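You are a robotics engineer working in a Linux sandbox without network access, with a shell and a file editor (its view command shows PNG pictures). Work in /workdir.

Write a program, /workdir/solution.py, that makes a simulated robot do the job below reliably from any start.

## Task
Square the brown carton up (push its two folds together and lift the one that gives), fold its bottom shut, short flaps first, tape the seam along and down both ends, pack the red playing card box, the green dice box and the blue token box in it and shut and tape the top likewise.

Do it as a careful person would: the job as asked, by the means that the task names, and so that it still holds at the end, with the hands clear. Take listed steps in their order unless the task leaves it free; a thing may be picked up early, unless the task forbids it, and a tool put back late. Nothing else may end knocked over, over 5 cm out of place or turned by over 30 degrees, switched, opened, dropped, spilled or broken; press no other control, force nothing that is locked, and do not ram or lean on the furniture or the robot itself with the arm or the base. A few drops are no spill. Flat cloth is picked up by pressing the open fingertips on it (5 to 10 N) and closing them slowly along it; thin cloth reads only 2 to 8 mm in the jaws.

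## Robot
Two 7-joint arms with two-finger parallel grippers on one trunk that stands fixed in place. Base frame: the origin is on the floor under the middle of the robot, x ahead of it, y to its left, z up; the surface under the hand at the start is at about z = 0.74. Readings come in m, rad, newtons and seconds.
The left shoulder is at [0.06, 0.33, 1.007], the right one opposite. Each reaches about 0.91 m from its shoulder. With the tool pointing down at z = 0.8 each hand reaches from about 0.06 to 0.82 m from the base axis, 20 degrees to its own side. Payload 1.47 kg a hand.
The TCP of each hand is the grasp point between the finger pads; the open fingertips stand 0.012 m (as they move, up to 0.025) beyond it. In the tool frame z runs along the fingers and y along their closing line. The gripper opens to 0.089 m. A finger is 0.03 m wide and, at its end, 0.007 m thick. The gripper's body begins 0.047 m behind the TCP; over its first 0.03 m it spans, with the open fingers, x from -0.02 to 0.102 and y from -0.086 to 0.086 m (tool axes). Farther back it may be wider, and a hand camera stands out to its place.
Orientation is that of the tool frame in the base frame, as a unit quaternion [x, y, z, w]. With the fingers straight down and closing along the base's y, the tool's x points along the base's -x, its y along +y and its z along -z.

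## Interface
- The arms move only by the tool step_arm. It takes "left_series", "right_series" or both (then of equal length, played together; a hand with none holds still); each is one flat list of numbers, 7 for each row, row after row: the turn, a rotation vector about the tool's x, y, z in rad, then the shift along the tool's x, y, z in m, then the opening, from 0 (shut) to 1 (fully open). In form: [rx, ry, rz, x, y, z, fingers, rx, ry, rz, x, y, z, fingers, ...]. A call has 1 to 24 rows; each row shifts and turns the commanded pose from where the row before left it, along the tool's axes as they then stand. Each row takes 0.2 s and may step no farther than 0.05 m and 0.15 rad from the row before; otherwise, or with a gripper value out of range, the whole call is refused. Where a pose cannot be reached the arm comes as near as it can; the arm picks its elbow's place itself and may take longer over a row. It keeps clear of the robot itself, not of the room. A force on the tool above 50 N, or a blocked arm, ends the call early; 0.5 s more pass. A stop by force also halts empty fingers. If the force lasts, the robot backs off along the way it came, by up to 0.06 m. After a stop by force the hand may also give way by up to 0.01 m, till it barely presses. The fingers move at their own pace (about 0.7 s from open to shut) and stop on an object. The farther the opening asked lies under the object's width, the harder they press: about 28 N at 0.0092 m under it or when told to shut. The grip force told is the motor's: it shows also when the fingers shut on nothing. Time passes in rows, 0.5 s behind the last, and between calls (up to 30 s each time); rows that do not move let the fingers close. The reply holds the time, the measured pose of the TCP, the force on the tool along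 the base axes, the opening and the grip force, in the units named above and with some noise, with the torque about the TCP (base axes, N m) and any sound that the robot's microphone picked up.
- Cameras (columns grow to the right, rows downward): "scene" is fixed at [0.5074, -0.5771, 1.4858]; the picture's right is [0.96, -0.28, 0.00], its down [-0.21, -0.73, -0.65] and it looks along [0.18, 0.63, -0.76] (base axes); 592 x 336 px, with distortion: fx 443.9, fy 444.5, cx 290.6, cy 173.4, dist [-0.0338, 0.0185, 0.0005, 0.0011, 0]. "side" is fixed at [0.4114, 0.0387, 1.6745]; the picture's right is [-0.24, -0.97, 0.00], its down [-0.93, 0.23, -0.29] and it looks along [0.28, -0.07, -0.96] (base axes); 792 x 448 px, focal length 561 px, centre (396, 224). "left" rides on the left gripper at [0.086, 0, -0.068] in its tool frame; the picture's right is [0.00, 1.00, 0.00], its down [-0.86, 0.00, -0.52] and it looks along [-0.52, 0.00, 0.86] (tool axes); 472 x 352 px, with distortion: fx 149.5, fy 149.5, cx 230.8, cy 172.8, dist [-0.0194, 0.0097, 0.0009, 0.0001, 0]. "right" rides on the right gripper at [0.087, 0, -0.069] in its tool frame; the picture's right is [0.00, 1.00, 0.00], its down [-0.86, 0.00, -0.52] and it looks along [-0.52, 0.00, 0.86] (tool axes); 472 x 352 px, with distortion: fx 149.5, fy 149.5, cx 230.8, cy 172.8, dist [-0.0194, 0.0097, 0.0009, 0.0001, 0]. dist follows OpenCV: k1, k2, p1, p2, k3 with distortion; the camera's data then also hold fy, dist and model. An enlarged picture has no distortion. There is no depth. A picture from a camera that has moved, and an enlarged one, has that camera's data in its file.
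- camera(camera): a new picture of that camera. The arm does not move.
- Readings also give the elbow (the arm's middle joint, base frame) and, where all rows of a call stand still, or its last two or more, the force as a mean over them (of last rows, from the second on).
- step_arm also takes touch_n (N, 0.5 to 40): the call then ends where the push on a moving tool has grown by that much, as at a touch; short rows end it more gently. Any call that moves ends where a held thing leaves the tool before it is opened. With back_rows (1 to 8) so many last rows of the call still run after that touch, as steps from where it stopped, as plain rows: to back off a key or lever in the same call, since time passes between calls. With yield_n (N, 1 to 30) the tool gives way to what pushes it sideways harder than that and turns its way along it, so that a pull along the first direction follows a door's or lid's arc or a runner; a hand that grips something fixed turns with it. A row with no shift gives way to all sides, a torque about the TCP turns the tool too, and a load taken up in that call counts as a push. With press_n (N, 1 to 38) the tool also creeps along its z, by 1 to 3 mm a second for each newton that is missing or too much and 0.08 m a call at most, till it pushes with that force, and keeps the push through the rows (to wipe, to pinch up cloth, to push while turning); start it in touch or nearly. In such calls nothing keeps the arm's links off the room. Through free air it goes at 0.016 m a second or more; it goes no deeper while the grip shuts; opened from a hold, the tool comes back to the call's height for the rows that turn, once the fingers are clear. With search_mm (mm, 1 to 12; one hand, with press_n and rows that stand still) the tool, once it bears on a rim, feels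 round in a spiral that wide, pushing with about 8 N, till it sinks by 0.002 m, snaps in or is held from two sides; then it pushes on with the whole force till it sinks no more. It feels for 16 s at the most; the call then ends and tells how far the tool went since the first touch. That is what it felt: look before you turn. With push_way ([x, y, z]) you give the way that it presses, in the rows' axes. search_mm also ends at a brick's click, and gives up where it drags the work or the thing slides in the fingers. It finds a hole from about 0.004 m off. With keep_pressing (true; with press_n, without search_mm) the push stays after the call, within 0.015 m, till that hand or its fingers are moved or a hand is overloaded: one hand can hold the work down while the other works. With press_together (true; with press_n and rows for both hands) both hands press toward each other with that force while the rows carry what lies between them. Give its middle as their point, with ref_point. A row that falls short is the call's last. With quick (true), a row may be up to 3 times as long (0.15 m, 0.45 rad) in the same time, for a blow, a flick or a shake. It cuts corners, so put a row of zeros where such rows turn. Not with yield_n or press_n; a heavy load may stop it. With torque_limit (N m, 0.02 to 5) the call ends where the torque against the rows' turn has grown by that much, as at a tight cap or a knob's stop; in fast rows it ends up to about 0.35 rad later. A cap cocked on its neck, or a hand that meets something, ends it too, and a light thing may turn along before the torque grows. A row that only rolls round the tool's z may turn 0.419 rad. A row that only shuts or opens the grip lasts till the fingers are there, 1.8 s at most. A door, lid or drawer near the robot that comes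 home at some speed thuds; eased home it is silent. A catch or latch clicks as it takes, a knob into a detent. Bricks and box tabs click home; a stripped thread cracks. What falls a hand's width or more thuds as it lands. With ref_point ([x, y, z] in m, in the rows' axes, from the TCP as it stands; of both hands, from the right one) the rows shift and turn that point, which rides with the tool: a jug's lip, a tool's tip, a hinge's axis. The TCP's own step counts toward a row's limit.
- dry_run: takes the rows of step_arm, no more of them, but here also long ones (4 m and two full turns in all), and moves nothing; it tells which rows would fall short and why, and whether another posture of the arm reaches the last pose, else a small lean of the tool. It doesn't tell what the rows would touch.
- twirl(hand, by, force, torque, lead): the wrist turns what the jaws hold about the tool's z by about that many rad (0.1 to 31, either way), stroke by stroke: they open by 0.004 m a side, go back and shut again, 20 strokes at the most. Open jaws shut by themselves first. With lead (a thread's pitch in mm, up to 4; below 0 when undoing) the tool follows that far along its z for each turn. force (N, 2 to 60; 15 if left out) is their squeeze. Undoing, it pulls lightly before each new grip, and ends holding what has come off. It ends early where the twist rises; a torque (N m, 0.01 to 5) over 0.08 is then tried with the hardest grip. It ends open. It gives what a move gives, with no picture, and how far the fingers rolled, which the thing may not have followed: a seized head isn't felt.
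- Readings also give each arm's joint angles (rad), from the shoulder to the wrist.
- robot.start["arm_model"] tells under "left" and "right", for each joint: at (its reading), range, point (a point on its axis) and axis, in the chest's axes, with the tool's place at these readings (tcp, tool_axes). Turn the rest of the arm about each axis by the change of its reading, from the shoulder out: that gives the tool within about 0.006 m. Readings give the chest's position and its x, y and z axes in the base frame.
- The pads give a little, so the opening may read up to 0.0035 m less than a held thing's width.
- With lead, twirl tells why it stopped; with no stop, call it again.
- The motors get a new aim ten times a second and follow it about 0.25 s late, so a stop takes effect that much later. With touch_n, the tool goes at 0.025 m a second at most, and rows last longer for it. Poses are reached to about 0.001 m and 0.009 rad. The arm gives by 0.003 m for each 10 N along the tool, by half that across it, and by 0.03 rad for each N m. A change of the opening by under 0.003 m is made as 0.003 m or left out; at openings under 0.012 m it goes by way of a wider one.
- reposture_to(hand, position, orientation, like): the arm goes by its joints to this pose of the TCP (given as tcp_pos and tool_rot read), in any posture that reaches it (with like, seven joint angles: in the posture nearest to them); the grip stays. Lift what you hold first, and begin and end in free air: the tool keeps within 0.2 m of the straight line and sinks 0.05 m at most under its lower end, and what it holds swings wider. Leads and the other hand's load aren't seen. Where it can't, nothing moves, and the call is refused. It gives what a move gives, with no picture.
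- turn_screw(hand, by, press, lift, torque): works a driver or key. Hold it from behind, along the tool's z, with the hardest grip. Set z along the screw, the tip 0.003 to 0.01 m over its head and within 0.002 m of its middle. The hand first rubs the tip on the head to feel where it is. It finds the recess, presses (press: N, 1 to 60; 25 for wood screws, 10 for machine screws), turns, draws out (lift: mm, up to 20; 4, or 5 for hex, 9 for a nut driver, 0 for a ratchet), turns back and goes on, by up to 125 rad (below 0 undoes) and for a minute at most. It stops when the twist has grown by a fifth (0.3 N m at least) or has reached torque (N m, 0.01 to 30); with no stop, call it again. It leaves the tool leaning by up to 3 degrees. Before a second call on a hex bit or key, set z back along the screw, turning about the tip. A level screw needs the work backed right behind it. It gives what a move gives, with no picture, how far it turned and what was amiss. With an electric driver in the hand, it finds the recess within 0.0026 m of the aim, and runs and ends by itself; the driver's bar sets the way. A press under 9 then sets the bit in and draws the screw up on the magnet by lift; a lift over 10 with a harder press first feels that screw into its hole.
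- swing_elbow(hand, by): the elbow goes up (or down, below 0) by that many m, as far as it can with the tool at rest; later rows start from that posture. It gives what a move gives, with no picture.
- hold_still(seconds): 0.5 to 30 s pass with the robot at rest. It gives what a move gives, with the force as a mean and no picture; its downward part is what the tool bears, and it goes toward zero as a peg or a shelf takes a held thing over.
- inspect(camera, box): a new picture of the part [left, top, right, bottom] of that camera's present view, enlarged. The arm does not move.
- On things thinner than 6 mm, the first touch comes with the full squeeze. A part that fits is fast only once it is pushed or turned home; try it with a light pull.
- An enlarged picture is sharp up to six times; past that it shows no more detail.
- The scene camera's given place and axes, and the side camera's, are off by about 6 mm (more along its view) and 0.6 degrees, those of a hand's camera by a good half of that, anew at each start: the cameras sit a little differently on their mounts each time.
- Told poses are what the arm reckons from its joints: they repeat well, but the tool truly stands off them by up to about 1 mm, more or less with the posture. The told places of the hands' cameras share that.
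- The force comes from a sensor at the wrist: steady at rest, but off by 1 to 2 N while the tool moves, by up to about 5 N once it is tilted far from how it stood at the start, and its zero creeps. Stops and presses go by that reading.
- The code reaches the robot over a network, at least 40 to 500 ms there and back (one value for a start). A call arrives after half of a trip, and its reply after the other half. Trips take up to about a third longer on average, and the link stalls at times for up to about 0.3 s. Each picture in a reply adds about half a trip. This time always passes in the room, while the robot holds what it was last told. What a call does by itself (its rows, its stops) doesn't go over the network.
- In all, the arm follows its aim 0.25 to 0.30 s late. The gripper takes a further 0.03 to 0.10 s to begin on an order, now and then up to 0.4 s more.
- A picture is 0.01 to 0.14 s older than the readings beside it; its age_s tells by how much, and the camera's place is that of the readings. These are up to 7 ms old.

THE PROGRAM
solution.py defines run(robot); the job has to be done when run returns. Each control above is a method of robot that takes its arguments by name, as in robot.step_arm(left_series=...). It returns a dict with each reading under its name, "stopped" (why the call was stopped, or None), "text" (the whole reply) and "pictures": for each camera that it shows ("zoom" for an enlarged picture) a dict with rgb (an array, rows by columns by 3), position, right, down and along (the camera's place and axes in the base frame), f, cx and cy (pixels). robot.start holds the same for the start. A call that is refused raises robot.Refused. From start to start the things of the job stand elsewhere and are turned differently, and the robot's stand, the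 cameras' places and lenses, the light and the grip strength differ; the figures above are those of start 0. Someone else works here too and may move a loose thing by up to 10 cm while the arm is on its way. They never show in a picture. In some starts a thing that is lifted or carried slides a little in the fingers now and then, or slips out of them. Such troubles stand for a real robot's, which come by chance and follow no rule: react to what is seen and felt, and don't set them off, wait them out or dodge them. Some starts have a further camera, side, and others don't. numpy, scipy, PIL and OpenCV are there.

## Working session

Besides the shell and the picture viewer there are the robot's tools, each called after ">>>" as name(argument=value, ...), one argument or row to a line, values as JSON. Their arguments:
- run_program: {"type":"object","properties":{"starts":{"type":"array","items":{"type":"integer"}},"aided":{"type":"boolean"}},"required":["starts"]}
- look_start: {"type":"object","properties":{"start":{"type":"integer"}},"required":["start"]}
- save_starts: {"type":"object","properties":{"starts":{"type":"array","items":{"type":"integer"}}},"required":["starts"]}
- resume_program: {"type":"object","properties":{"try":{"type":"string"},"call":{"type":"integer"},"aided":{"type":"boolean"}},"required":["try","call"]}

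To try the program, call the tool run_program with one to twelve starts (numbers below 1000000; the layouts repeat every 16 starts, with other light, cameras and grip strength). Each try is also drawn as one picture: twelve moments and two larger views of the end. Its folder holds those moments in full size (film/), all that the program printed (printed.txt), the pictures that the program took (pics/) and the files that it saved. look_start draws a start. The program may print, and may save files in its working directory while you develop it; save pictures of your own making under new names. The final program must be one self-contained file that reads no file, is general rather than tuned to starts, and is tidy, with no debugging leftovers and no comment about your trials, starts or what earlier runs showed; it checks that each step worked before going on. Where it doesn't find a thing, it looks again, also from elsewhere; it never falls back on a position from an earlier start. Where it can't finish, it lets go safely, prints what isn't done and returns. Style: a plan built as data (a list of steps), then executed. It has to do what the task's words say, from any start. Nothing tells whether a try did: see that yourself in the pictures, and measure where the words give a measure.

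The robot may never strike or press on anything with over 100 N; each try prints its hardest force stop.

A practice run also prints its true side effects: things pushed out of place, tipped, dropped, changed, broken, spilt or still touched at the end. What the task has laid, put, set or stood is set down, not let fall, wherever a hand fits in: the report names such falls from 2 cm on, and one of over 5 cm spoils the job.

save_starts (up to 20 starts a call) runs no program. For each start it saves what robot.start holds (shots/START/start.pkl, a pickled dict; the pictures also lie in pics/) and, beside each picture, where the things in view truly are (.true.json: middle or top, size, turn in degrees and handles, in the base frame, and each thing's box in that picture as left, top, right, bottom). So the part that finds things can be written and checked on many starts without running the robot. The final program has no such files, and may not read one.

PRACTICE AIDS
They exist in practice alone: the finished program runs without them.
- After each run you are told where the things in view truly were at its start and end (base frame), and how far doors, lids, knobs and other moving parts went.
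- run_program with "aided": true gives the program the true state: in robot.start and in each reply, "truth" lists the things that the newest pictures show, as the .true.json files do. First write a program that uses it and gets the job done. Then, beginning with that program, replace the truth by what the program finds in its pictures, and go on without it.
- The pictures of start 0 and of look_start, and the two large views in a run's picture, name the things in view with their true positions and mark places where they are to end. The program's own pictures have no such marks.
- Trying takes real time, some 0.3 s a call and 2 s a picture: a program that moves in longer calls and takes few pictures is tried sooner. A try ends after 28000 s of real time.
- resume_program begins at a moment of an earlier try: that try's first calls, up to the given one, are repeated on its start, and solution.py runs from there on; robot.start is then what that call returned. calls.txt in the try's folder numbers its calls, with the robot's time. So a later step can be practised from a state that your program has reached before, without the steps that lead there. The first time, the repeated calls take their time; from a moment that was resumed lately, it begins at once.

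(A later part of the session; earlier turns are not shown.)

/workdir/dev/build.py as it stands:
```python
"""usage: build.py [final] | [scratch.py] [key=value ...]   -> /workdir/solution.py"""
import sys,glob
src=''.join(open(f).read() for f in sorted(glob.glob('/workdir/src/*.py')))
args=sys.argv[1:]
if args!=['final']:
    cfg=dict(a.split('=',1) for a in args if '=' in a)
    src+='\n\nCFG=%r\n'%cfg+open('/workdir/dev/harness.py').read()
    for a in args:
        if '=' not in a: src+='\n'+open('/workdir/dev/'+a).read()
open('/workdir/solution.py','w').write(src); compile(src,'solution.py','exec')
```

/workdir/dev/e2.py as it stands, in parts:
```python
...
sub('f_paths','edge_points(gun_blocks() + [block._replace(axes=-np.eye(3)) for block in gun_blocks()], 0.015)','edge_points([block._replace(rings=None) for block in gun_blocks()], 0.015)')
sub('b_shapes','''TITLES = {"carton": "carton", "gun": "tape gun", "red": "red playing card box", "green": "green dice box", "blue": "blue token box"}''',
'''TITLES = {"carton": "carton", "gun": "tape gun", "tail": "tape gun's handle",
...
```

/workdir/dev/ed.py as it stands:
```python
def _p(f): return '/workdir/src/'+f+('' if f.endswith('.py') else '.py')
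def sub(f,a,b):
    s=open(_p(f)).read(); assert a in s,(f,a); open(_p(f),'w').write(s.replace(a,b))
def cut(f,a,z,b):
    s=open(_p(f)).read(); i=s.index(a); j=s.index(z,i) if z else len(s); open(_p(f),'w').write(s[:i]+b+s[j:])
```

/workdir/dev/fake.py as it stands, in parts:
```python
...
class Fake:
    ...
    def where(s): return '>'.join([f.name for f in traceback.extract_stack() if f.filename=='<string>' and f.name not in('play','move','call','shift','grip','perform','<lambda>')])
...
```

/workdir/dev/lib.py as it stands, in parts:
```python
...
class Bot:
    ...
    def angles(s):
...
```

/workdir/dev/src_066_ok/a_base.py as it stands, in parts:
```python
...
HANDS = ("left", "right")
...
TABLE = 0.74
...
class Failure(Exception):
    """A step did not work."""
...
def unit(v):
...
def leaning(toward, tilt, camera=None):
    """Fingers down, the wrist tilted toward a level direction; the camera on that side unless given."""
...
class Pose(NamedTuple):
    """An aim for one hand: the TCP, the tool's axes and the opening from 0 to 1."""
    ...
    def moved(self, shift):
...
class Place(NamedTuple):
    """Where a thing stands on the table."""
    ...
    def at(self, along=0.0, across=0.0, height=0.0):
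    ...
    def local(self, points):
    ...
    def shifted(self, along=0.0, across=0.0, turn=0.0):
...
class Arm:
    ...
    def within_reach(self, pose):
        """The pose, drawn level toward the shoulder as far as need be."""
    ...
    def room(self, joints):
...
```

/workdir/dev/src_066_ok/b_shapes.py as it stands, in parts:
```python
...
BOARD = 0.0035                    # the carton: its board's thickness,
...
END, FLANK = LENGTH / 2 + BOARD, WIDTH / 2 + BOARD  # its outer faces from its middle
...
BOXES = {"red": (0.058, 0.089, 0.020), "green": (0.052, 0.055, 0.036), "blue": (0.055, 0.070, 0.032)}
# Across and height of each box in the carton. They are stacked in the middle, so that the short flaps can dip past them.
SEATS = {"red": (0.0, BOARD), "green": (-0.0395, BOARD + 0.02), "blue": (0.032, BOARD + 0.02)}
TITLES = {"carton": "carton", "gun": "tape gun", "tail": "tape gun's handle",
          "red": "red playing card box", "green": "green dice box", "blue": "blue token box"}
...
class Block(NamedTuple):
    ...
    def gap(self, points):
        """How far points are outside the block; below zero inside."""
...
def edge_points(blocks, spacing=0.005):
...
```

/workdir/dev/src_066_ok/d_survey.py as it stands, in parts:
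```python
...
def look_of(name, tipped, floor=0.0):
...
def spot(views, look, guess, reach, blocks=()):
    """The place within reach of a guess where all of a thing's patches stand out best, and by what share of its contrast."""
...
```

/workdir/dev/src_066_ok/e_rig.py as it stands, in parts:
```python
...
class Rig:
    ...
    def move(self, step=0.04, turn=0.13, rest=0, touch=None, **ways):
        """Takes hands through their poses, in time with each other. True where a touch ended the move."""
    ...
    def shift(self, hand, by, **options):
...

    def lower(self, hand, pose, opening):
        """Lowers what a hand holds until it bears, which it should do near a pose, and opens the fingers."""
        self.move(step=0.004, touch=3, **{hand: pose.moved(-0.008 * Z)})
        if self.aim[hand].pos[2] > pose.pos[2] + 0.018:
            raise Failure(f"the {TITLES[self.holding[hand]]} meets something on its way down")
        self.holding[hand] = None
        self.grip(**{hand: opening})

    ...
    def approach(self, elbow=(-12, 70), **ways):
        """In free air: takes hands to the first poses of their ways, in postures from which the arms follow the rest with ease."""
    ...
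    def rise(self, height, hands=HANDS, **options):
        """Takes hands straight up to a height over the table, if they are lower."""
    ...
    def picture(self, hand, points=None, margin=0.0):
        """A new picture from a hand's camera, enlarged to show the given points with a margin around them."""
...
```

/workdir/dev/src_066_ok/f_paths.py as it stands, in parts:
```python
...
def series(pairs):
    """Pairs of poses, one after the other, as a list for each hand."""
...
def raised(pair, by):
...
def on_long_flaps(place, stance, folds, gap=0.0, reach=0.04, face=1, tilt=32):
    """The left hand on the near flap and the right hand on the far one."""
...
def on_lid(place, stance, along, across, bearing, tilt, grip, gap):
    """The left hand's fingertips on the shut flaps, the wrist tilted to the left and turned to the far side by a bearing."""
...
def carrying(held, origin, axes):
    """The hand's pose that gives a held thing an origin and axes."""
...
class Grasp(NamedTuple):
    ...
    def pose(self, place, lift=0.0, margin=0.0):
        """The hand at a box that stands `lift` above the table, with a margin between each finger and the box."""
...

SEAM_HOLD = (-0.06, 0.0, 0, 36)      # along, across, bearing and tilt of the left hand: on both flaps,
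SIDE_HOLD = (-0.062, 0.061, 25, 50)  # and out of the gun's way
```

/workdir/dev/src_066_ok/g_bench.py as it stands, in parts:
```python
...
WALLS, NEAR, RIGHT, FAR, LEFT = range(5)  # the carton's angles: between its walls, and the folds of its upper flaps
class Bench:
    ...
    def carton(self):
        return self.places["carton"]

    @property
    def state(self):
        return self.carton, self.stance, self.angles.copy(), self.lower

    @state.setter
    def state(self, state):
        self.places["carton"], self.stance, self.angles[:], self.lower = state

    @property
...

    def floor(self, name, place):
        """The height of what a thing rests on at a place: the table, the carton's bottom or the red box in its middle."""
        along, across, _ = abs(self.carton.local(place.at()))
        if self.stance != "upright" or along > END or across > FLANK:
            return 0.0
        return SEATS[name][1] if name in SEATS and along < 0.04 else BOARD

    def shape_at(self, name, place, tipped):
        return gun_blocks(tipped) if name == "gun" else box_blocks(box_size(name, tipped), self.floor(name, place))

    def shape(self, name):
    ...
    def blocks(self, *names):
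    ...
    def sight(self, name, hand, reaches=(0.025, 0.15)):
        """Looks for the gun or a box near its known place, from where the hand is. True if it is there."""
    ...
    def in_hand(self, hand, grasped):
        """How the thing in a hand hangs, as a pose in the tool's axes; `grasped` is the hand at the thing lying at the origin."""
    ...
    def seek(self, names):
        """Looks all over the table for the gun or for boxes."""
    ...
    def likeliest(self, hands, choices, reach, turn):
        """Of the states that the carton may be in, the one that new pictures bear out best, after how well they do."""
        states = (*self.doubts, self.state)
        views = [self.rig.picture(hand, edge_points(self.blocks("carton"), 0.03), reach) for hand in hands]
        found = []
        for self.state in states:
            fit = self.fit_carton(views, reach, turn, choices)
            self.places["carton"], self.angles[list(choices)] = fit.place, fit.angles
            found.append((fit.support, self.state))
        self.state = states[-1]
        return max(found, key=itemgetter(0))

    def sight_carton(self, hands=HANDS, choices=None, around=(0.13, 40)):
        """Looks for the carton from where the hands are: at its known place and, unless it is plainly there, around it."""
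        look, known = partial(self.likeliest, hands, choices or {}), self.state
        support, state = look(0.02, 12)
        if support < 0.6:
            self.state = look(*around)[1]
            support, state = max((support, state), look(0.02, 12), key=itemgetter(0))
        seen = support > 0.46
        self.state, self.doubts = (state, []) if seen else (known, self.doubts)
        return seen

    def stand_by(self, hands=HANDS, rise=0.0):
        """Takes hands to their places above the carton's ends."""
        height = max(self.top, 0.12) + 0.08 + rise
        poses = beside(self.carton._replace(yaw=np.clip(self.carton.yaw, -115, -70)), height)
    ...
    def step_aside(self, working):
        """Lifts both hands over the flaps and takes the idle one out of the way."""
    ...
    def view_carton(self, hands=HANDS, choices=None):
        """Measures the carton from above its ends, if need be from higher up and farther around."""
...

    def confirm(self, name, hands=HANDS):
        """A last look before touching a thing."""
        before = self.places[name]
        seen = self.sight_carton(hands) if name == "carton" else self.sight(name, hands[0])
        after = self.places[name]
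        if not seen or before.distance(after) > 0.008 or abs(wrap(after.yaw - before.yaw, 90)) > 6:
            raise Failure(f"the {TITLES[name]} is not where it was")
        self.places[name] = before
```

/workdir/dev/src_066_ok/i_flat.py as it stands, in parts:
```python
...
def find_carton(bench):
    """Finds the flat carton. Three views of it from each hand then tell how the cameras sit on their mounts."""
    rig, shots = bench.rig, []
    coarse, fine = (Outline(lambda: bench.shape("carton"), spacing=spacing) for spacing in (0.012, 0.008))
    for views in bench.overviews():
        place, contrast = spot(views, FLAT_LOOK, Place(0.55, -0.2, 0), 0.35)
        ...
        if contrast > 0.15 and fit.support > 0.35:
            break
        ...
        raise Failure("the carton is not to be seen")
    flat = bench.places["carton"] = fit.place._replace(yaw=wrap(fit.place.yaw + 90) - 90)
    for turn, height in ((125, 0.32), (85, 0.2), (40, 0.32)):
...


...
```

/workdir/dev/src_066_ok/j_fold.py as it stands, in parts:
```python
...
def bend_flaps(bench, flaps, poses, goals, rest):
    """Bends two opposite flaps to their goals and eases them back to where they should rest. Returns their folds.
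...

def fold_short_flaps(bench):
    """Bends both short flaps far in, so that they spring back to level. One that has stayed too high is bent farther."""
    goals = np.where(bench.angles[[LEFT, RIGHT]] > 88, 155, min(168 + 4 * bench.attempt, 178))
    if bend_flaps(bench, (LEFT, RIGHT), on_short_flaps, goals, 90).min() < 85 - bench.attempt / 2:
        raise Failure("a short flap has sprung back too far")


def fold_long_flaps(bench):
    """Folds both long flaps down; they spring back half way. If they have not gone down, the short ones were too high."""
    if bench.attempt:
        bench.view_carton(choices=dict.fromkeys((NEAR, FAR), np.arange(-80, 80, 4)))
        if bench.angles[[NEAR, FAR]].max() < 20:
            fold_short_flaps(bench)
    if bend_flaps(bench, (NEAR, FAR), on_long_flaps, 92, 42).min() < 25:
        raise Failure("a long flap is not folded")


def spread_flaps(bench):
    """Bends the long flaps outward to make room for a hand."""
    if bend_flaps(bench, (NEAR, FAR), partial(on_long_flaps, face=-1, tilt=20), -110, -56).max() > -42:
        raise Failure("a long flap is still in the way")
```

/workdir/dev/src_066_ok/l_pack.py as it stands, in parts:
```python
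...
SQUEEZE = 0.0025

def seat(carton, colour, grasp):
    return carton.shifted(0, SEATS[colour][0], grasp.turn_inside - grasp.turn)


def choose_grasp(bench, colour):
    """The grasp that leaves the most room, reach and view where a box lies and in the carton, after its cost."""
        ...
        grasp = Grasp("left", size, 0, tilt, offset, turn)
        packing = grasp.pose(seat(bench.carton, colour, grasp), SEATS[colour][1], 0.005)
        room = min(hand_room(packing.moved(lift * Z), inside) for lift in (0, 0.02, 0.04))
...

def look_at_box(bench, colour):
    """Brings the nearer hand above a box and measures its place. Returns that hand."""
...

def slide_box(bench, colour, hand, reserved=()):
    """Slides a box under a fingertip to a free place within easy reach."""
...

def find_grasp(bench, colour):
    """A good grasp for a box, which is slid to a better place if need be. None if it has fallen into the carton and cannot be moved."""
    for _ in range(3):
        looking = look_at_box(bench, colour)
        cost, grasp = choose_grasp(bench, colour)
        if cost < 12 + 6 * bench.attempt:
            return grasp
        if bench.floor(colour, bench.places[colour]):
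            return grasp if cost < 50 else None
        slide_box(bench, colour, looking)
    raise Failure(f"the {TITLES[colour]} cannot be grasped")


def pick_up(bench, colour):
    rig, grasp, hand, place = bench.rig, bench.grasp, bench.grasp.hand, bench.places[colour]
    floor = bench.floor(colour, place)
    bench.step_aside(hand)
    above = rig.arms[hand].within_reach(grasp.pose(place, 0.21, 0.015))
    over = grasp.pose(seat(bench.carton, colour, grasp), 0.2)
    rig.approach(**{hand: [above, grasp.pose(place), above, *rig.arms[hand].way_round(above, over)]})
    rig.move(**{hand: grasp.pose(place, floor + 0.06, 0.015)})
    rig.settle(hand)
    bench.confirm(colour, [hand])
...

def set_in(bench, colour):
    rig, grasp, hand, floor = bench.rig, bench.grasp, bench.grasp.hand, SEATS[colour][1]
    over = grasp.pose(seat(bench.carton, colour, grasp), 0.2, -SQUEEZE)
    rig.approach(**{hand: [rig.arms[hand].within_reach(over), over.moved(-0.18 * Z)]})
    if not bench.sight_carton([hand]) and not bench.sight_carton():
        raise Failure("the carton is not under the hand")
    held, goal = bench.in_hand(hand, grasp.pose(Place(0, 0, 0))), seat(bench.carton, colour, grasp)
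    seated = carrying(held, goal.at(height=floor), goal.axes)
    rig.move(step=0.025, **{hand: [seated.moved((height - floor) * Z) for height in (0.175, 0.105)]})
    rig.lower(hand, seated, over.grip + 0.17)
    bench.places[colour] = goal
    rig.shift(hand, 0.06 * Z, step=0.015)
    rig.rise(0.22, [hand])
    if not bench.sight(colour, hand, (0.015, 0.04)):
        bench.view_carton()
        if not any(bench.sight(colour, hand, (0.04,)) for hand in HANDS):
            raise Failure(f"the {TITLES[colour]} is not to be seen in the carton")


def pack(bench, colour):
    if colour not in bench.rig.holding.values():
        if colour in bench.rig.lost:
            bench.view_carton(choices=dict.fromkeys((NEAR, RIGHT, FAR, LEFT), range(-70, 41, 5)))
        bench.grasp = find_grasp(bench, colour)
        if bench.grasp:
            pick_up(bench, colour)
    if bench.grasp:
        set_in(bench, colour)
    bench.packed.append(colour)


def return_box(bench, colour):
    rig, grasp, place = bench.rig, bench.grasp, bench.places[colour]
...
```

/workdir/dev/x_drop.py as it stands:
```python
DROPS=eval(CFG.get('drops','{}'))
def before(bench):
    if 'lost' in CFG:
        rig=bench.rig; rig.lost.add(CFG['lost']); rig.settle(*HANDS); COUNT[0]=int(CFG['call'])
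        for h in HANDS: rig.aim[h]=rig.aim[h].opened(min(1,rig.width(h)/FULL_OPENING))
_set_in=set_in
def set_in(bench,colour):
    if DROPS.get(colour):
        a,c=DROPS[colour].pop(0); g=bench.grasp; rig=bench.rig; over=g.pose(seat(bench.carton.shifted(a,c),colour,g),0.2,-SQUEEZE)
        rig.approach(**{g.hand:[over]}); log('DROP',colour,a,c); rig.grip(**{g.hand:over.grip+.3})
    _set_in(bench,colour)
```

```bash
cd /workdir/dev; python - <<'E'
from ed import *
sub('b_shapes','''# Across and height of each box in the carton. They are stacked in the middle, so that the short flaps can dip past them.
SEATS = {"red": (0.0, BOARD), "green": (-0.0395, BOARD + 0.02), "blue": (0.032, BOARD + 0.02)}''',
'''# Where across the carton each box goes. They are stacked in the middle, so that the short flaps can dip past them.
SEATS = {"red": 0.0, "green": -0.0395, "blue": 0.032}''')
cut('g_bench','    def floor(self, name, place):','    def shape_at(','''    def floor(self, name, place):
        """The height of what a thing rests on at a place: the table, the carton's bottom or a box packed before it."""
        along, across, _ = abs(self.carton.local(place.at()))
        if self.stance != "upright" or along > END or across > FLANK:
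            return 0.0
        earlier = self.blocks(*itertools.takewhile(lambda other: other != name, self.packed))
        return max([block.centre[2] + block.half[2] - TABLE for block in earlier
                    if block.gap(place.at(height=block.centre[2] - TABLE)) < 0.01], default=BOARD)

''')
sub('g_bench','''        self.state, self.doubts = (state, []) if seen else (known, self.doubts)
        return seen
''','''        self.state, self.doubts = (state, []) if seen else (known, self.doubts)
        for name in self.packed:
            place, carton = self.places[name], known[0]
            self.places[name] = self.carton.shifted(*carton.local(place.at())[:2], place.yaw - carton.yaw)
        return seen
''')
sub('g_bench','''    def confirm(self, name, hands=HANDS):''','''    def shows_inside(self, colour):
        """Looks into the carton from both ends. True if a box's colour shows there, however the box lies."""
        self.view_carton(choices=dict.fromkeys((NEAR, RIGHT, FAR, LEFT), range(-70, 41, 5)))
        walls = self.blocks("carton")[:8]
        views = [self.rig.picture(hand, edge_points(walls[:4], 0.03)) for hand in HANDS]
        for view in views:
            view.in_the_way += walls
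        place, contrast = spot(views, look_of(colour, False, 0.015), self.carton, 0.08)
        inside = contrast > 0.2 and self.floor(colour, place) > 0
        if inside:
            self.places[colour] = place
        return inside

    def confirm(self, name, hands=HANDS):''')
sub('l_pack','''def seat(carton, colour, grasp):
    return carton.shifted(0, SEATS[colour][0], grasp.turn_inside - grasp.turn)''','''def seat(carton, colour, grasp):
    return carton.shifted(0, SEATS[colour], grasp.turn_inside - grasp.turn)''')
sub('l_pack','''        packing = grasp.pose(seat(bench.carton, colour, grasp), SEATS[colour][1], 0.005)''','''        goal = seat(bench.carton, colour, grasp)
        packing = grasp.pose(goal, bench.floor(colour, goal), 0.005)''')
cut('l_pack','def set_in(bench, colour):','def return_box(','''def set_in(bench, colour):
    rig, grasp, hand = bench.rig, bench.grasp, bench.grasp.hand
    over = grasp.pose(seat(bench.carton, colour, grasp), 0.2, -SQUEEZE)
    rig.approach(**{hand: [rig.arms[hand].within_reach(over), over.moved(-0.18 * Z)]})
    if not bench.sight_carton([hand]) and not bench.sight_carton():
        raise Failure("the carton is not under the hand")
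    held, goal = bench.in_hand(hand, grasp.pose(Place(0, 0, 0))), seat(bench.carton, colour, grasp)
    way = [carrying(held, goal.at(height=height), goal.axes) for height in (0.175, 0.105, bench.floor(colour, goal))]
    rig.move(step=0.025, **{hand: way[:2]})
    rig.lower(hand, way[2], over.grip + 0.17, 0.018 + 0.002 * bench.attempt)
    bench.places[colour] = goal
    rig.shift(hand, 0.06 * Z, step=0.015)
    rig.rise(0.22, [hand])
    if not bench.sight(colour, hand, (0.015, 0.04)) and not bench.shows_inside(colour):
        raise Failure(f"the {TITLES[colour]} is not to be seen in the carton")


def pack(bench, colour):
    """Sets a box on its seat. One that has fallen into the carton stays as it lies if no hand can take it there."""
    if colour not in bench.rig.holding.values():
        fallen_in = colour in bench.rig.lost and bench.shows_inside(colour)
        bench.grasp = grasp_inside(bench, colour) if fallen_in else find_grasp(bench, colour)
        if bench.grasp:
            pick_up(bench, colour)
    if bench.grasp:
        set_in(bench, colour)
    bench.packed.append(colour)


''')
cut('l_pack','def look_at_box(bench, colour):','def slide_box(','''def hover_over(bench, place):
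    """Brings the nearer hand above a place, and returns that hand."""
    hand = "left" if place.y > bench.carton.y - 0.1 else "right"
    arm = bench.rig.arms[hand]
    ahead = unit((place.at() - arm.shoulder) * (1, 1, 0))
    bench.step_aside(hand)
    bench.rig.approach(**{hand: [arm.within_reach(Pose(place.at(height=0.25) - 0.06 * ahead, leaning(-ahead, 12, ahead), 1.0))]})
    return hand


def look_at_box(bench, colour):
    """Measures the place of a box from above. Returns the hand that looks at it."""
    for _ in range(2):
        hand = hover_over(bench, bench.places[colour])
        if bench.sight(colour, hand):
            return hand
        bench.seek([colour])
    raise Failure(f"the {TITLES[colour]} is not where it seemed to be")


''')
cut('l_pack','def find_grasp(bench, colour):','def pick_up(','''def find_grasp(bench, colour):
    """A good grasp for a box on the table, which is slid to a better place if need be."""
    for _ in range(3):
        looking = look_at_box(bench, colour)
        if bench.floor(colour, bench.places[colour]):
            return grasp_inside(bench, colour)
        cost, grasp = choose_grasp(bench, colour)
        if cost < 12 + 6 * bench.attempt:
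            return grasp
        slide_box(bench, colour, looking)
    raise Failure(f"the {TITLES[colour]} cannot be grasped")


def grasp_inside(bench, colour):
    """A grasp for a box in the carton. None if it lies askew or leaves the fingers no room."""
    if bench.attempt > 3 or not bench.sight(colour, hover_over(bench, bench.places[colour]), (0.025,)):
        return None
    cost, grasp = choose_grasp(bench, colour)
    return grasp if cost < 50 else None


''')
sub('e_rig','''    def lower(self, hand, pose, opening):''','''    def lower(self, hand, pose, opening, tolerance=0.018):''')
sub('e_rig','pose.pos[2] + 0.018:','pose.pos[2] + tolerance:')
cut('j_fold','def fold_short_flaps(bench):','def spread_flaps(','''def fold_short_flaps(bench):
    """Bends both short flaps far in, so that they spring back to level. One that has stayed too high is bent farther.

    Where a box under them keeps them from it, they are left for the long flaps to hold down.
    """
    if bench.packed and bench.attempt > 1 and bench.angles[[LEFT, RIGHT]].min() > 40:
        return
    goals = np.where(bench.angles[[LEFT, RIGHT]] > 88, 155, min(168 + 4 * bench.attempt, 178))
    if bend_flaps(bench, (LEFT, RIGHT), on_short_flaps, goals, 90).min() < 85 - bench.attempt / 2:
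        raise Failure("a short flap has sprung back too far")


def tuck_short_flaps(bench):
    """Holds both short flaps level with the left hand, and folds the far long flap over them with the right."""
    rig, place = bench.rig, bench.view_carton(choices={FAR: np.arange(-80, 80, 4)})
    start = bench.angles[FAR]

    def hands(height, fold, gap=0.0):
        reach = np.interp(fold, (0, 40), (0.06, 0.04))
        return {**on_long_flaps(place, bench.stance, fold, gap, reach), "left": on_lid(place, bench.stance, *FLAPS_HOLD, 1.0, height)}

    rig.approach(**series([raised(hands(0.07, start, 0.01), 0.08), hands(0, 45), hands(0, 92)]))
    rig.move(rest=2, **hands(0.07, start, 0.01))
    folding = [hands(-0.006, fold) for fold in np.linspace(max(start, 0), 92, 9)]
    if rig.move(step=0.006, rest=1, touch=24, **series([hands(-0.006, start, 0.01), *folding])):
        raise Failure("a flap is blocked")
    rig.move(step=0.012, **series(folding[:1:-1]))
    bench.angles[[LEFT, RIGHT, FAR]] = 85, 85, 40


def fold_long_flaps(bench):
    """Folds both long flaps down; they spring back half way. If they have not gone down, the short ones were too high."""
    if bench.attempt:
        bench.view_carton(choices=dict.fromkeys((NEAR, FAR), np.arange(-80, 80, 4)))
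    if bench.angles[[NEAR, FAR]].max() < 20 and (bench.attempt or bench.angles[[LEFT, RIGHT]].min() < 82):
        (tuck_short_flaps if bench.packed else fold_short_flaps)(bench)
    if bend_flaps(bench, (NEAR, FAR), on_long_flaps, 92, 42).min() < 25:
        raise Failure("a long flap is not folded")


''')
sub('f_paths','''SEAM_HOLD = (-0.06, 0.0, 0, 36)      # along, across, bearing and tilt of the left hand: on both flaps,
SIDE_HOLD = (-0.062, 0.061, 25, 50)  # and out of the gun's way''','''FLAPS_HOLD = (0.0, -0.04, -90, 35)   # along, across, bearing and tilt of the left hand: on both short flaps,
SEAM_HOLD = (-0.06, 0.0, 0, 36)      # on both long ones,
SIDE_HOLD = (-0.062, 0.061, 25, 50)  # and out of the gun's way''')
E
grep -n "SEATS\[" ../src/*.py; cat fake.py | head -70; python build.py tries=6 state=064_start11/18
```

```text
../src/l_pack.py:9:    return carton.shifted(0, SEATS[colour], grasp.turn_inside - grasp.turn)
"""kinematic dry run: python fake.py layouts [v] [stop=n]"""
from off import *
import traceback
L=pickle.load(open('/workdir/dev/layouts.pkl','rb'))
START=pickle.load(open('/workdir/shots/9/start.pkl','rb'))
WEIGHT=np.ones(7); LOGS=[]; VERB='v' in sys.argv
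class Fake:
    class Refused(Exception): pass
    def __init__(s):
        s.start=START; s.rep=[]; s.arms={h:Arm(h,START['arm_model'][h],np.array(START['chest position'])) for h in HANDS}
        s.q={h:np.array(START[h+'_joint angles']) for h in HANDS}; s.g=dict(left=1,right=1); s.t=0
        s.cmd={h:s.arms[h].forward(s.q[h])[:2] for h in HANDS}; s.start=dict(START,**s.reply())
    def reply(s,text=''):
        r=dict(t=s.t,text=text,stopped=None)
        for h in HANDS:
            p,R=s.arms[h].forward(s.q[h])[:2]
            r.update({h+'_tcp_pos':p,h+'_tool_rot':Rotation.from_matrix(R).as_quat(),h+'_wrist_force':np.zeros(3),h+'_gripper_width':s.g[h]*FULL_OPENING,h+'_joint angles':s.q[h]})
        return r
    def where(s): return '>'.join([f.name for f in traceback.extract_stack() if f.filename=='<string>' and f.name not in('play','move','call','shift','grip','perform','<lambda>')])
    def note(s,h):
        a=s.arms[h]; q=s.q[h]; p,R,P,_=a.forward(q)
        LOGS.append(dict(w=s.w,h=h,q=q,sw=a.swivel(q),P=P,pose=Pose(p,R,s.g[h]),room=np.minimum(q-a.limits[:,0],a.limits[:,1]-q)))
        if s.check: s.check(LOGS[-1])
    check=None
    def step_arm(s,**a):
        rows={h:np.reshape(a[h+'_series'],(-1,7)) for h in HANDS if h+'_series' in a}; s.w=s.where()
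        for i in range(len(next(iter(rows.values())))):
            s.t+=.2
            for h,r in rows.items():
                p,R=s.cmd[h]; p,R=s.cmd[h]=p+R@r[i,3:6],R@turn_matrix(r[i,:3]); s.g[h]+=np.clip(r[i,6]-s.g[h],-.28,.28); arm=s.arms[h]; q=s.q[h]
                for k in range(25):
                    pos,rot,P,A=arm.forward(q); e=np.r_[p-pos,turn_vector(R@rot.T)]
                    if np.linalg.norm(e)<2e-4: break
                    J=np.vstack([np.cross(A,pos-P).T,A.T])*WEIGHT; dq=WEIGHT*(J.T@np.linalg.solve(J@J.T+1e-4*np.eye(6),e))
                    q=np.clip(q+dq*min(1,.1/abs(dq).max()),arm.limits[:,0],arm.limits[:,1])
                s.q[h]=q; s.note(h)
                if np.linalg.norm(e)>.004:
                    print('   SHORT',s.w,h,np.round(q,1)); s.cmd[h]=(pos,rot); return s.reply('out of reach')
        s.t+=.7; s.say(rows); return s.reply()
    def say(s,hs):
        if VERB: print(s.w,*['%s sw%.0f %s'%(h[0],s.arms[h].swivel(s.q[h]),np.round(s.q[h],1)) for h in hs])
    def reposture_to(s,hand,position,orientation,like):
        s.w=s.where(); q0=s.q[hand]; s.rep.append(s.w.split('>')[0][:6]+hand[0].upper())
        for k in np.linspace(0,1,9)[1:]: s.q[hand]=q0+k*(np.array(like)-q0); s.note(hand)
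        s.cmd[hand]=s.arms[hand].forward(s.q[hand])[:2]; s.t+=3; s.say([hand]); return s.reply()
def layout(n):
    l=L[n]; b=Bench(Rig(Fake())); b.front=Place(*l['front']); b.places={k:Place(*l[k]) for k in('leaflet','gun','carton',*BOXES)}
    b.places['carton']=b.carton._replace(yaw=wrap(b.carton.yaw+90)-90); b.leftmost=max(b.front.local(b.places[k].at())[1] for k in BOXES); return b
Bench.sight_carton=lambda s,*a,**k:s.doubts.clear() or True; Bench.sight=lambda *a,**k:True; Rig.picture=lambda *a,**k:None
def _bear(s,poses_at,gap,*a): s.move(**poses_at(max(np.max(gap),-.004))); return np.broadcast_to(gap,len(poses_at(0)))
Rig.bear=_bear; Rig.check_holds=lambda s:None; Rig.width=lambda s,h:.022
import off; off.seam_is_taped=lambda b:True; off.print=print
Bench.in_hand=lambda s,hand,g: Pose((TABLE*Z-g.pos)@g.rot,g.rot.T,s.rig.aim[hand].grip)
class Loud(list):
    def __contains__(s,x): return True
def _force(s,hand):
    f=sys._getframe(1)
    if f.f_code.co_name=='roll_along': l=f.f_locals; return 6.5*(Z*cos(l['facing'])+l['place'].along*sin(l['facing']))
    return np.zeros(3)
Rig.force=_force
def segd(a,b,c,d):
    A=np.linspace(a,b,8);B=np.linspace(c,d,8); return np.linalg.norm(A[:,None]-B,axis=-1).min()
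def dry(n,stop=99):
    b=layout(n); b.rig.sounds=Loud(); b.rig.reading.update(left_grasp_force=20,right_grasp_force=20); last={}; worst={}; T=[b.rig.robot.t]
    def flag(k,e,v,lim):
        if v<lim: worst[k]=min(worst.get(k,(9e9,)),(v,e['w'].split('>')[-1][:6]+e['h'][0].upper()))
    def check(e):
        h=e['h']; last[h]=e; P=e['P']; o=last.get(HANDS[h=='left'])
        flag('J%d'%(e['room'].argmin()+1),e,e['room'].min(),.12); flag('sw-',e,e['sw'],-35); flag('sw+',e,-e['sw'],-100)
        arm=np.concatenate([np.linspace(P[3],P[5],6),np.linspace(P[5],e['pose'].pos-.15*e['pose'].rot[:,2],4)])
```

```bash
cd /workdir/dev; python - <<'E'
from ed import *
sub('g_bench','''        for name in self.packed:
            place, carton = self.places[name], known[0]
            self.places[name] = self.carton.shifted(*carton.local(place.at())[:2], place.yaw - carton.yaw)
''','')
sub('g_bench','''        return self.places["carton"]

''','''        return self.places["carton"]

    @carton.setter
    def carton(self, place):
        for name in self.packed:
            box = self.places[name]
            self.places[name] = place.shifted(*self.carton.local(box.at())[:2], box.yaw - self.carton.yaw)
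        self.places["carton"] = place

''')
sub('g_bench','''        self.places["carton"], self.stance, self.angles[:], self.lower = state''','''        self.carton, self.stance, self.angles[:], self.lower = state''')
sub('g_bench','''            self.places["carton"], self.angles[list(choices)] = fit.place''','''            self.carton, self.angles[list(choices)] = fit.place''')
sub('i_flat','bench.places["carton"]','bench.carton')
E
grep -n 'places\["carton"\]' ../src/*.py; python build.py tries=6 state=064_start11/18
```

```text
../src/g_bench.py:29:        return self.places["carton"]
../src/g_bench.py:36:        self.places["carton"] = place
```

>>> resume_program(
  try="064_start11",
  call=366,
  aided=true,
)

```text
start 11: the program ran to its end; ended at 991 s after 49 calls; force stops 0; side effects: prize tokens was dropped, not set down; picture: runs/067_start11/film.png
truly, at the start (base frame, m): brown carton middle [0.681, -0.155, 0.742], turned -91.0 degrees; red playing card box middle [0.428, -0.037, 0.75], turned 155.0 degrees; brown carton inside top [0.642, -0.154, 0.813], turned -91.0 degrees; green dice box middle [0.652, 0.015, 0.758], turned 151.0 degrees; blue token box middle [0.779, 0.001, 0.756], turned -75.0 degrees; brown carton back bottom flap middle [0.597, -0.293, 0.751], turned to 0.0 degrees (shut 90.0, open 0.0); brown carton left bottom flap middle [0.604, -0.123, 0.748], turned to 0.0 degrees (shut 90.0, open 0.0); brown carton right bottom flap middle [0.601, -0.324, 0.744], turned to -0.0 degrees (shut 90.0, open 0.0); brown carton front bottom flap middle [0.6, -0.153, 0.742], turned to 0.0 degrees (shut 90.0, open 0.0); brown carton left wall middle [0.682, -0.125, 0.748], turned to 2.0 degrees (shut 90.0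, open 0.0); brown carton back wall middle [0.679, -0.295, 0.751], turned to 178.0 degrees (shut 90.0, open 0.0)
truly, at the end (base frame, m): brown carton middle [0.525, -0.202, 0.787], turned -75.0 degrees; red playing card box middle [0.456, -0.219, 0.754], turned 104.0 degrees; green dice box middle [0.509, -0.073, 0.758], turned 176.0 degrees; blue token box middle [0.475, -0.225, 0.799], turned -75.0 degrees; brown carton right top flap middle [0.474, -0.291, 0.853], turned to 48.6 degrees (shut 90.0, open 0.0); brown carton left top flap middle [0.437, -0.152, 0.843], turned to 67.7 degrees (shut 90.0, open 0.0); brown carton back top flap middle [0.357, -0.242, 0.855], turned to -53.0 degrees (shut 90.0, open 0.0); brown carton front top flap middle [0.553, -0.195, 0.853], turned to -55.5 degrees (shut 90.0, open 0.0); brown carton right wall middle [0.48, -0.317, 0.787], turned to 91.3 degrees (shut 90.0, open 0.0); brown carton left wall middle [0.429, -0.12, 0.787], turned to 91.3 degrees (shut 90.0, open 0.0); brown carton back wall middle [0.385, -0.235, 0.787], turned to 88.7 degrees (shut 90.0, open 0.0); brown carton right bottom flap middle [0.472, -0.282, 0.745], turned to 89.8 degrees (shut 90.0, open 0.0); brown carton left bottom flap middle [0.437, -0.155, 0.745], turned to 89.8 degrees (shut 90.0, open 0.0); brown carton back bottom flap middle [0.419, -0.226, 0.742], turned to 90.1 degrees (shut 90.0, open 0.0); brown carton front bottom flap middle [0.49, -0.211, 0.742], turned to 90.1 degrees (shut 90.0, open 0.0); red tape gun middle [0.563, -0.543, 0.769], turned -4.0 degrees
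truly, parts that move: brown carton back bottom flap turns from 90 (shut) to 0 (open) degrees: 0 at the start, 0 to 90.3 on the way, 90.1 at the end; brown carton left bottom flap turns from 90 (shut) to 0 (open) degrees: 0 at the start, 0 to 89.9 on the way, 89.8 at the end; brown carton right bottom flap turns from 90 (shut) to 0 (open) degrees: -0 at the start, -0 to 89.9 on the way, 89.8 at the end; brown carton front bottom flap turns from 90 (shut) to 0 (open) degrees: 0 at the start, 0 to 90.2 on the way, 90.1 at the end; brown carton left wall turns from 90 (shut) to 0 (open) degrees: 2 at the start, 2 to 91.3 on the way, 91.3 at the end; brown carton back wall turns from 90 (shut) to 0 (open) degrees: 178 at the start, 88.7 to 178 on the way, 88.7 at the end; brown carton left top flap turns from 90 (shut) to 0 (open) degrees: -0 at the start, -0 to 117.7 on the way, 67.7 at the end; brown carton front top flap turns from 90 (shut) to 0 (open) degrees: -55.8 at the start, -55.8 to -55.5 on the way, -55.5 at the end
fold the top's short flaps: a flap is blocked
fold the top's short flaps: a flap is blocked
fold the top's short flaps: a flap is blocked
fold the top's short flaps: a flap is blocked
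fold the top's short flaps: a flap is blocked
fold the top's short flaps: a flap is blocked
GAVE UP 18 fold the top's short flaps
18@366 t 991 real 210
```

```bash
cd /workdir; grep -E "FIT|TEXT" runs/067_start11/log.txt | cut -c1-220 | head; for r in runs/065*; do echo $r; tail -1 $r/printed.txt | cut -c60-; done; wc -l runs/064_start11/calls.txt; head -2 runs/064_start11/calls.txt
```

```text
369 FIT upright n2 at [  0.464  -0.252 -75.277] sup 0.84 {4: 0, 2: 0} ERR 1.0 0.3 0.2 z 0.1 | walls 91 flaps [-53, 0, -56, 0] 1.6s
373 t870 fold_short_flaps>bend_flaps L F[ 1.1 -0.8  2.7] w0.0/22 e41.7 sw42 q[-0.9  0.7  0.1] R F[-2.9 -0.2  5.1] w0.0/22 e54.2 sw0 q[0.4 1.  1. ] TEXT stopped in row 4 (right hand): the force on the tool changed by as m
378 FIT upright n2 at [  0.464  -0.251 -75.315] sup 0.86 {4: 56, 2: 28} ERR 0.8 0.2 0.2 z 0.1 | walls 91 flaps [-53, 46, -56, 57] 1.5s
381 t893 fold_short_flaps>bend_flaps L F[ 0.3 -0.9  2.7] w0.0/22 e14.5 sw41 q[-0.9  0.7  0.1] R F[-0.7 -2.   3. ] w0.0/22 e27.0 sw0 q[0.4 0.9 1. ] TEXT stopped in row 21 (right hand): the force on the tool changed by as 
386 FIT upright n2 at [  0.462  -0.247 -74.967] sup 0.83 {4: 60, 2: 28} ERR 0.4 -0.2 0.3 z 0.1 | walls 91 flaps [-53, 47, -56, 60] 1.6s
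389 t916 fold_short_flaps>bend_flaps L F[ 1.  -1.2  1.7] w0.0/22 e15.2 sw40 q[-0.9  0.7  0.1] R F[-1.2 -2.3  2.9] w0.0/22 e28.9 sw-0 q[0.4 0.9 1. ] TEXT stopped in row 21 (right hand): the force on the tool changed by as
394 FIT upright n2 at [  0.461  -0.24  -75.159] sup 0.87 {4: 62, 2: 23} ERR 1.0 0.1 0.3 z 0.1 | walls 91 flaps [-53, 48, -56, 62] 1.5s
397 t939 fold_short_flaps>bend_flaps L F[ 0.5 -0.1  1.9] w0.0/22 e13.9 sw40 q[-0.9  0.7  0.1] R F[-1.1 -1.8  1.9] w0.0/22 e28.5 sw-0 q[0.4 0.9 1. ] TEXT stopped in row 21 (right hand): the force on the tool changed by as
402 FIT upright n2 at [  0.46   -0.234 -75.417] sup 0.85 {4: 64, 2: 23} ERR 1.0 0.1 0.3 z 0.1 | walls 91 flaps [-53, 48, -56, 65] 1.5s
405 t962 fold_short_flaps>bend_flaps L F[ 0.3 -0.6  1.8] w0.0/22 e13.6 sw39 q[-0.9  0.7  0.1] R F[-1.3 -2.2  3. ] w0.0/22 e28.6 sw-0 q[0.4 0.9 1. ] TEXT stopped in row 21 (right hand): the force on the tool changed by as
runs/065_start26
1@176 12@181 13@201 14@220 15@231 16@253 17@292 18@329 19@341 20@353 21@365 22@414 23@425 24@430 25@431 t 853 real 2068
runs/065_start27
11@186 12@191 13@209 14@228 15@239 16@261 17@282 18@303 19@315 20@327 21@338 22@388 23@400 24@405 25@406 t 866 real 2127
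runs/065_start29
 11@203 12@208 13@228 14@247 15@258 16@279 17@301 18@343 19@355 20@367 21@378 22@426 23@437 24@442 25@443 t 931 real 2261
runs/065_start31
11@199 12@204 13@223 14@242 15@254 16@275 17@296 18@317 19@329 20@341 21@353 22@404 23@416 24@421 25@422 t 795 real 2010
runs/065_start34
1@181 12@186 13@204 14@223 15@234 16@255 17@287 18@308 19@321 20@333 21@345 22@391 23@403 24@408 25@409 t 793 real 1960
runs/065_start39
 11@200 12@205 13@223 14@242 15@253 16@275 17@296 18@318 19@330 20@342 21@353 22@404 23@415 24@420 25@421 t 838 real 2075
415 runs/064_start11/calls.txt
1 1.4 s step_arm
2 7.0 s step_arm
```

```bash
cd /workdir/dev; python build.py x_drop.py "drops={'green':[(0.062,0.03)],'blue':[(-0.062,-0.01)]}" tries=6 state=065_start31/15 stop=20
```

```text
(no output)
```

>>> resume_program(
  try="065_start31",
  call=254,
  aided=true,
)

```text
start 31: the program ran to its end; ended at 878 s after 214 calls; force stops 0; side effects: prize tokens was dropped, not set down; picture: runs/068_start31/film.png
truly, at the start (base frame, m): brown carton middle [0.652, -0.109, 0.742], turned -75.0 degrees; red playing card box middle [0.536, 0.126, 0.75], turned 7.0 degrees; brown carton inside top [0.614, -0.12, 0.813], turned -75.0 degrees; green dice box middle [0.484, 0.013, 0.758], turned -42.0 degrees; blue token box middle [0.668, 0.133, 0.756], turned 62.0 degrees; brown carton back bottom flap middle [0.611, -0.266, 0.751], turned to 0.0 degrees (shut 90.0, open 0.0); brown carton front bottom flap middle [0.574, -0.131, 0.742], turned to 0.1 degrees (shut 90.0, open 0.0); brown carton left bottom flap middle [0.57, -0.101, 0.748], turned to 0.0 degrees (shut 90.0, open 0.0); brown carton back wall middle [0.69, -0.244, 0.751], turned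 to 178.0 degrees (shut 90.0, open 0.0); brown carton left wall middle [0.644, -0.08, 0.748], turned to 2.0 degrees (shut 90.0, open 0.0); red tape gun middle [0.633, -0.436, 0.769], turned -16.0 degrees; brown carton left top flap middle [0.719, -0.06, 0.748], turned to 0.0 degrees (shut 90.0, open 0.0); brown carton front top flap middle [0.731, -0.087, 0.742], turned to 0.0 degrees (shut 90.0, open 0.0); brown carton back top flap middle [0.768, -0.222, 0.751], turned to -0.1 degrees (shut 90.0, open 0.0)
truly, at the end (base frame, m): brown carton middle [0.584, -0.17, 0.787], turned -88.0 degrees; red playing card box middle [0.512, -0.17, 0.753], turned -88.0 degrees; brown carton inside top [0.512, -0.173, 0.748], turned -88.0 degrees; green dice box middle [0.473, -0.173, 0.781], turned 92.0 degrees; blue token box middle [0.534, -0.111, 0.763], turned 95.0 degrees; brown carton right top flap middle [0.515, -0.238, 0.826], turned to 94.3 degrees (shut 90.0, open 0.0); brown carton left top flap middle [0.51, -0.105, 0.832], turned to 86.1 degrees (shut 90.0, open 0.0); brown carton right wall middle [0.515, -0.273, 0.787], turned to 90.8 degrees (shut 90.0, open 0.0); brown carton back top flap middle [0.46, -0.172, 0.863], turned to 33.9 degrees (shut 90.0, open 0.0); brown carton front top flap middle [0.563, -0.171, 0.862], turned to 36.9 degrees (shut 90.0, open 0.0); brown carton left wall middle [0.509, -0.07, 0.787], turned to 90.8 degrees (shut 90.0, open 0.0); brown carton back wall middle [0.44, -0.173, 0.787], turned to 89.2 degrees (shut 90.0, open 0.0); brown carton left bottom flap middle [0.51, -0.105, 0.745], turned to 89.7 degrees (shut 90.0, open 0.0); red tape gun middle [0.635, -0.428, 0.769], turned 2.0 degrees; brown carton back bottom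 flap middle [0.476, -0.172, 0.742], turned to 90.0 degrees (shut 90.0, open 0.0); brown carton front bottom flap middle [0.548, -0.172, 0.742], turned to 90.0 degrees (shut 90.0, open 0.0)
truly, parts that move: brown carton back bottom flap turns from 90 (shut) to 0 (open) degrees: 0 at the start, 0 to 90.3 on the way, 90 at the end; brown carton front bottom flap turns from 90 (shut) to 0 (open) degrees: 0.1 at the start, 0.1 to 90.4 on the way, 90 at the end; brown carton left bottom flap turns from 90 (shut) to 0 (open) degrees: 0 at the start, 0 to 165.3 on the way, 89.7 at the end; brown carton back wall turns from 90 (shut) to 0 (open) degrees: 178 at the start, 45 to 178 on the way, 89.2 at the end; brown carton left wall turns from 90 (shut) to 0 (open) degrees: 2 at the start, 2 to 135 on the way, 90.8 at the end; brown carton left top flap turns from 90 (shut) to 0 (open) degrees: 0 at the start, 0 to 133.9 on the way, 86.1 at the end; brown carton front top flap turns from 90 (shut) to 0 (open) degrees: 0 at the start, -102.7 to 86.9 on the way, 36.9 at the end; brown carton back top flap turns from 90 (shut) to 0 (open) degrees: -0.1 at the start, -100.8 to 84.8 on the way, 33.9 at the end
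pack the green dice box: a hand cannot reach its place
pack the blue token box: the blue token box is not between the fingers
pack the blue token box: the blue token box is not where it seemed to be
pack the blue token box: the blue token box is not where it seemed to be
fold the top's short flaps: a short flap has sprung back too far
fold the top's short flaps: a short flap has sprung back too far
15@254 16@275 17@298 18@401 19@447 20@468 t 878 real 645
```

```bash
cd /workdir; grep -E "GRASP|SIGHT|TROUBLE|=====|DROP|FIT.*n2|tuck" runs/068_start31/log.txt | cut -c1-190 | sed -n '8,75p'
```

```text
279 GRASP green 0.7 left (0.052, 0.055, 0.036) way 0 tilt -10 off 0.011 in 0
283 SIGHT green True  [  0.483   0.013 137.186] err -0.6 -0.4 -0.8
287 TROUBLE Failure('a hand cannot reach its place') approach:895<set_in:2262<pack:2044
298 SIGHT green True  [  0.477  -0.19  101.427] err 2.1 -0.3 -0.6
298 ===== 17 pack the blue token box
302 SIGHT blue True  [ 0.668  0.133 61.937] err -0.4 -0.1 -0.1
302 GRASP blue 0.6 left (0.055, 0.07, 0.032) way 180 tilt -20 off 0.000 in 0
306 SIGHT blue True  [ 0.668  0.133 61.393] err 0.2 -0.5 -0.6
311 DROP blue -0.062 -0.01
312 TROUBLE Failure('the blue token box is not between the fingers') check_holds:826<play:817<move:792<grip:848<set_in:2262<pack:2044
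317 FIT upright n2 at [  0.514  -0.182 -78.936] sup 0.78 {1: -50, 2: 0, 3: -53, 4: -3} ERR 0.1 -0.5 -0.5 z 0.1 | walls 91 flaps [-52, 0, -54, 0] 1.4s
323 SIGHT blue False  [ 0.668  0.133 61.937] err 142.6 250.9 -43.1
328 SIGHT blue False  [  0.526  -0.094 110.   ] err 1.0 24.0 5.0
329 SIGHT blue True tipped [-0.021 -0.621 90.44 ] err -546.4 -502.8 -14.6
333 SIGHT blue False tipped [-0.021 -0.621 90.44 ] err -546.4 -502.8 -14.6
338 SIGHT blue False tipped [  0.526  -0.094 100.   ] err 1.0 24.0 -5.0
339 SIGHT blue True tipped [-0.004 -0.63  91.781] err -528.6 -512.4 -13.2
339 TROUBLE Failure('the blue token box is not where it seemed to be') look_at_box:1934<find_grasp:1984<pack:2040
343 FIT upright n2 at [  0.514  -0.182 -78.847] sup 0.80 {1: -51, 2: 0, 3: -53, 4: -3} ERR 0.1 -0.3 -0.4 z 0.1 | walls 91 flaps [-52, 0, -54, 0] 1.5s
349 SIGHT blue False tipped [-0.004 -0.63  91.781] err -528.6 -512.4 -13.2
354 SIGHT blue False tipped [  0.526  -0.094 100.   ] err 1.0 24.0 -5.0
355 SIGHT blue True tipped [ 0.014 -0.636 88.348] err -510.8 -517.7 -16.7
359 SIGHT blue False tipped [ 0.014 -0.636 88.348] err -510.8 -517.7 -16.7
364 SIGHT blue False tipped [  0.526  -0.094 100.   ] err 1.0 24.0 -5.0
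365 SIGHT blue False tipped [-0.002 -0.626 90.   ] err -527.0 -508.0 -15.0
369 SIGHT blue False tipped [ 0.526 -0.094 90.   ] err 1.0 24.0 -15.0
370 SIGHT blue True  [ 0.523 -0.14  11.893] err -2.0 -22.2 86.9
370 TROUBLE Failure('the blue token box is not where it seemed to be') look_at_box:1934<find_grasp:1984<pack:2040
374 FIT upright n2 at [  0.514  -0.183 -78.931] sup 0.80 {} ERR 0.1 -0.5 -0.5 z 0.1 | walls 91 flaps [-52, 0, -54, 0] 0.3s
378 FIT upright n2 at [  0.514  -0.183 -78.671] sup 0.79 {} ERR 0.4 -0.8 -0.2 z 0.1 | walls 91 flaps [-52, 0, -54, 0] 0.3s
390 FIT upright n2 at [  0.507  -0.266 -88.729] sup 0.80 {0: 89} ERR -0.0 -0.7 -0.4 z 0.1 | walls 91 flaps [-52, 0, -54, 0] 1.6s
390 FIT upright n2 at [  0.507  -0.266 -88.729] sup 0.80 {0: 89} ERR -0.0 -0.7 -0.4 z 0.1 | walls 91 flaps [-52, 0, -54, 0] 1.5s
393 FIT upright n2 at [  0.507  -0.266 -88.832] sup 0.80 {1: -51, 2: 0, 3: -53, 4: 0} ERR 0.3 -0.6 -0.5 z 0.1 | walls 91 flaps [-52, 0, -54, 0] 1.3s
398 SIGHT blue True  [ 0.52  -0.199  4.164] err -8.5 6.4 89.2
401 SIGHT blue True  [ 0.53  -0.206 94.445] err 0.6 -0.6 -0.6
401 GRASP blue 67.3 right (0.055, 0.07, 0.032) way 180 tilt 0 off -0.013 in 180
401 ===== 18 fold the top's short flaps
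404 FIT upright n2 at [  0.507  -0.265 -88.838] sup 0.78 {4: 0, 2: 0} ERR 0.2 -0.4 -0.5 z 0.1 | walls 91 flaps [-52, 0, -54, 0] 1.3s
413 FIT upright n2 at [  0.506  -0.258 -88.271] sup 0.84 {4: 74, 2: 90} ERR 0.1 -0.4 -0.4 z 0.1 | walls 91 flaps [-52, 91, -54, 74] 1.4s
413 TROUBLE Failure('a short flap has sprung back too far') fold_short_flaps:1633
418 FIT upright n2 at [  0.506  -0.257 -88.23 ] sup 0.81 {} ERR 0.0 -0.2 -0.4 z 0.1 | walls 91 flaps [-52, 91, -54, 74] 0.4s
422 FIT upright n2 at [  0.506  -0.258 -88.23 ] sup 0.79 {} ERR 0.5 -0.7 -0.4 z 0.1 | walls 91 flaps [-52, 91, -54, 74] 0.4s
434 FIT upright n2 at [  0.513  -0.181 -84.129] sup 0.85 {0: 89} ERR -0.0 -0.5 -0.2 z 0.1 | walls 91 flaps [-52, 91, -54, 74] 1.8s
434 FIT upright n2 at [  0.513  -0.181 -84.129] sup 0.85 {0: 89} ERR -0.0 -0.5 -0.2 z 0.1 | walls 91 flaps [-52, 91, -54, 74] 1.7s
437 FIT upright n2 at [  0.513  -0.181 -84.131] sup 0.79 {4: 73, 2: 90} ERR -0.1 -0.7 -0.3 z 0.1 | walls 91 flaps [-52, 91, -54, 74] 1.5s
445 FIT upright n2 at [  0.512  -0.17  -84.281] sup 0.84 {4: 78, 2: 93} ERR 0.0 -0.8 -0.6 z 0.1 | walls 91 flaps [-52, 94, -53, 78] 1.5s
445 TROUBLE Failure('a short flap has sprung back too far') fold_short_flaps:1633
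447 ===== 19 fold the top's long flaps
448 t832 fold_long_flaps>tuck_short_flaps>view_carton L F[ 0.3 -0.2 -0.3] w88.7/0 e0.5 sw0 q[0.2 0.9 1.1] R F[ 0.   0.3 -0.8] w88.7/0 e1.2 sw0 q[0.3 1.1 1.3] 
450 FIT upright n2 at [  0.512  -0.169 -84.225] sup 0.85 {3: -53} ERR -0.1 -0.4 -0.5 z 0.1 | walls 91 flaps [-52, 94, -53, 78] 1.1s
451 t836 fold_long_flaps>tuck_short_flaps>approach L F[ 0.1 -0.1 -0.2] w88.7/0 e1.3 sw4 q[-0.7  1.1  1.5] R F[ 0.2  0.6 -0.5] w0.0/19 e1.4 sw6 q[0.5 1.2 1.4] 
452 t837 fold_long_flaps>tuck_short_flaps L F[-0.1  0.2 -0.4] w88.7/0 e1.0 sw4 q[-0.8  0.9  1.6] R F[ 0.1  0.3 -0.3] w0.0/19 e0.7 sw7 q[0.5 1.1 1.3] 
453 t843 fold_long_flaps>tuck_short_flaps L F[-0.9 -0.3  0.3] w88.7/0 e1.7 sw3 q[-0.9  0.8  1.7] R F[ 1.8  0.1 -0.1] w0.0/20 e0.7 sw5 q[0.6 1.1 1.2] 
454 t848 fold_long_flaps>tuck_short_flaps L F[-0.8 -0.2  0.2] w88.7/0 e1.7 sw3 q[-0.9  0.8  1.7] R F[3.5 3.4 6.1] w0.0/19 e5.7 sw4 q[0.7 0.9 1.1] 
455 t850 fold_long_flaps>tuck_short_flaps L F[-0.2 -0.1  0.3] w88.7/0 e1.5 sw3 q[-0.9  0.8  1.7] R F[ 0.1  0.2 -0.4] w0.0/20 e1.0 sw4 q[0.6 1.  1.2] 
459 FIT upright n2 at [  0.504  -0.172 -88.043] sup 0.74 {1: -51, 3: 31} ERR 0.1 -0.0 -0.2 z 0.1 | walls 91 flaps [-52, 94, 31, 83] 1.5s
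468 FIT upright n2 at [  0.512  -0.172 -88.59 ] sup 0.77 {1: 34, 3: 37} ERR 0.0 -0.7 -0.4 z 0.1 | walls 91 flaps [34, 94, 37, 86] 1.5s
```

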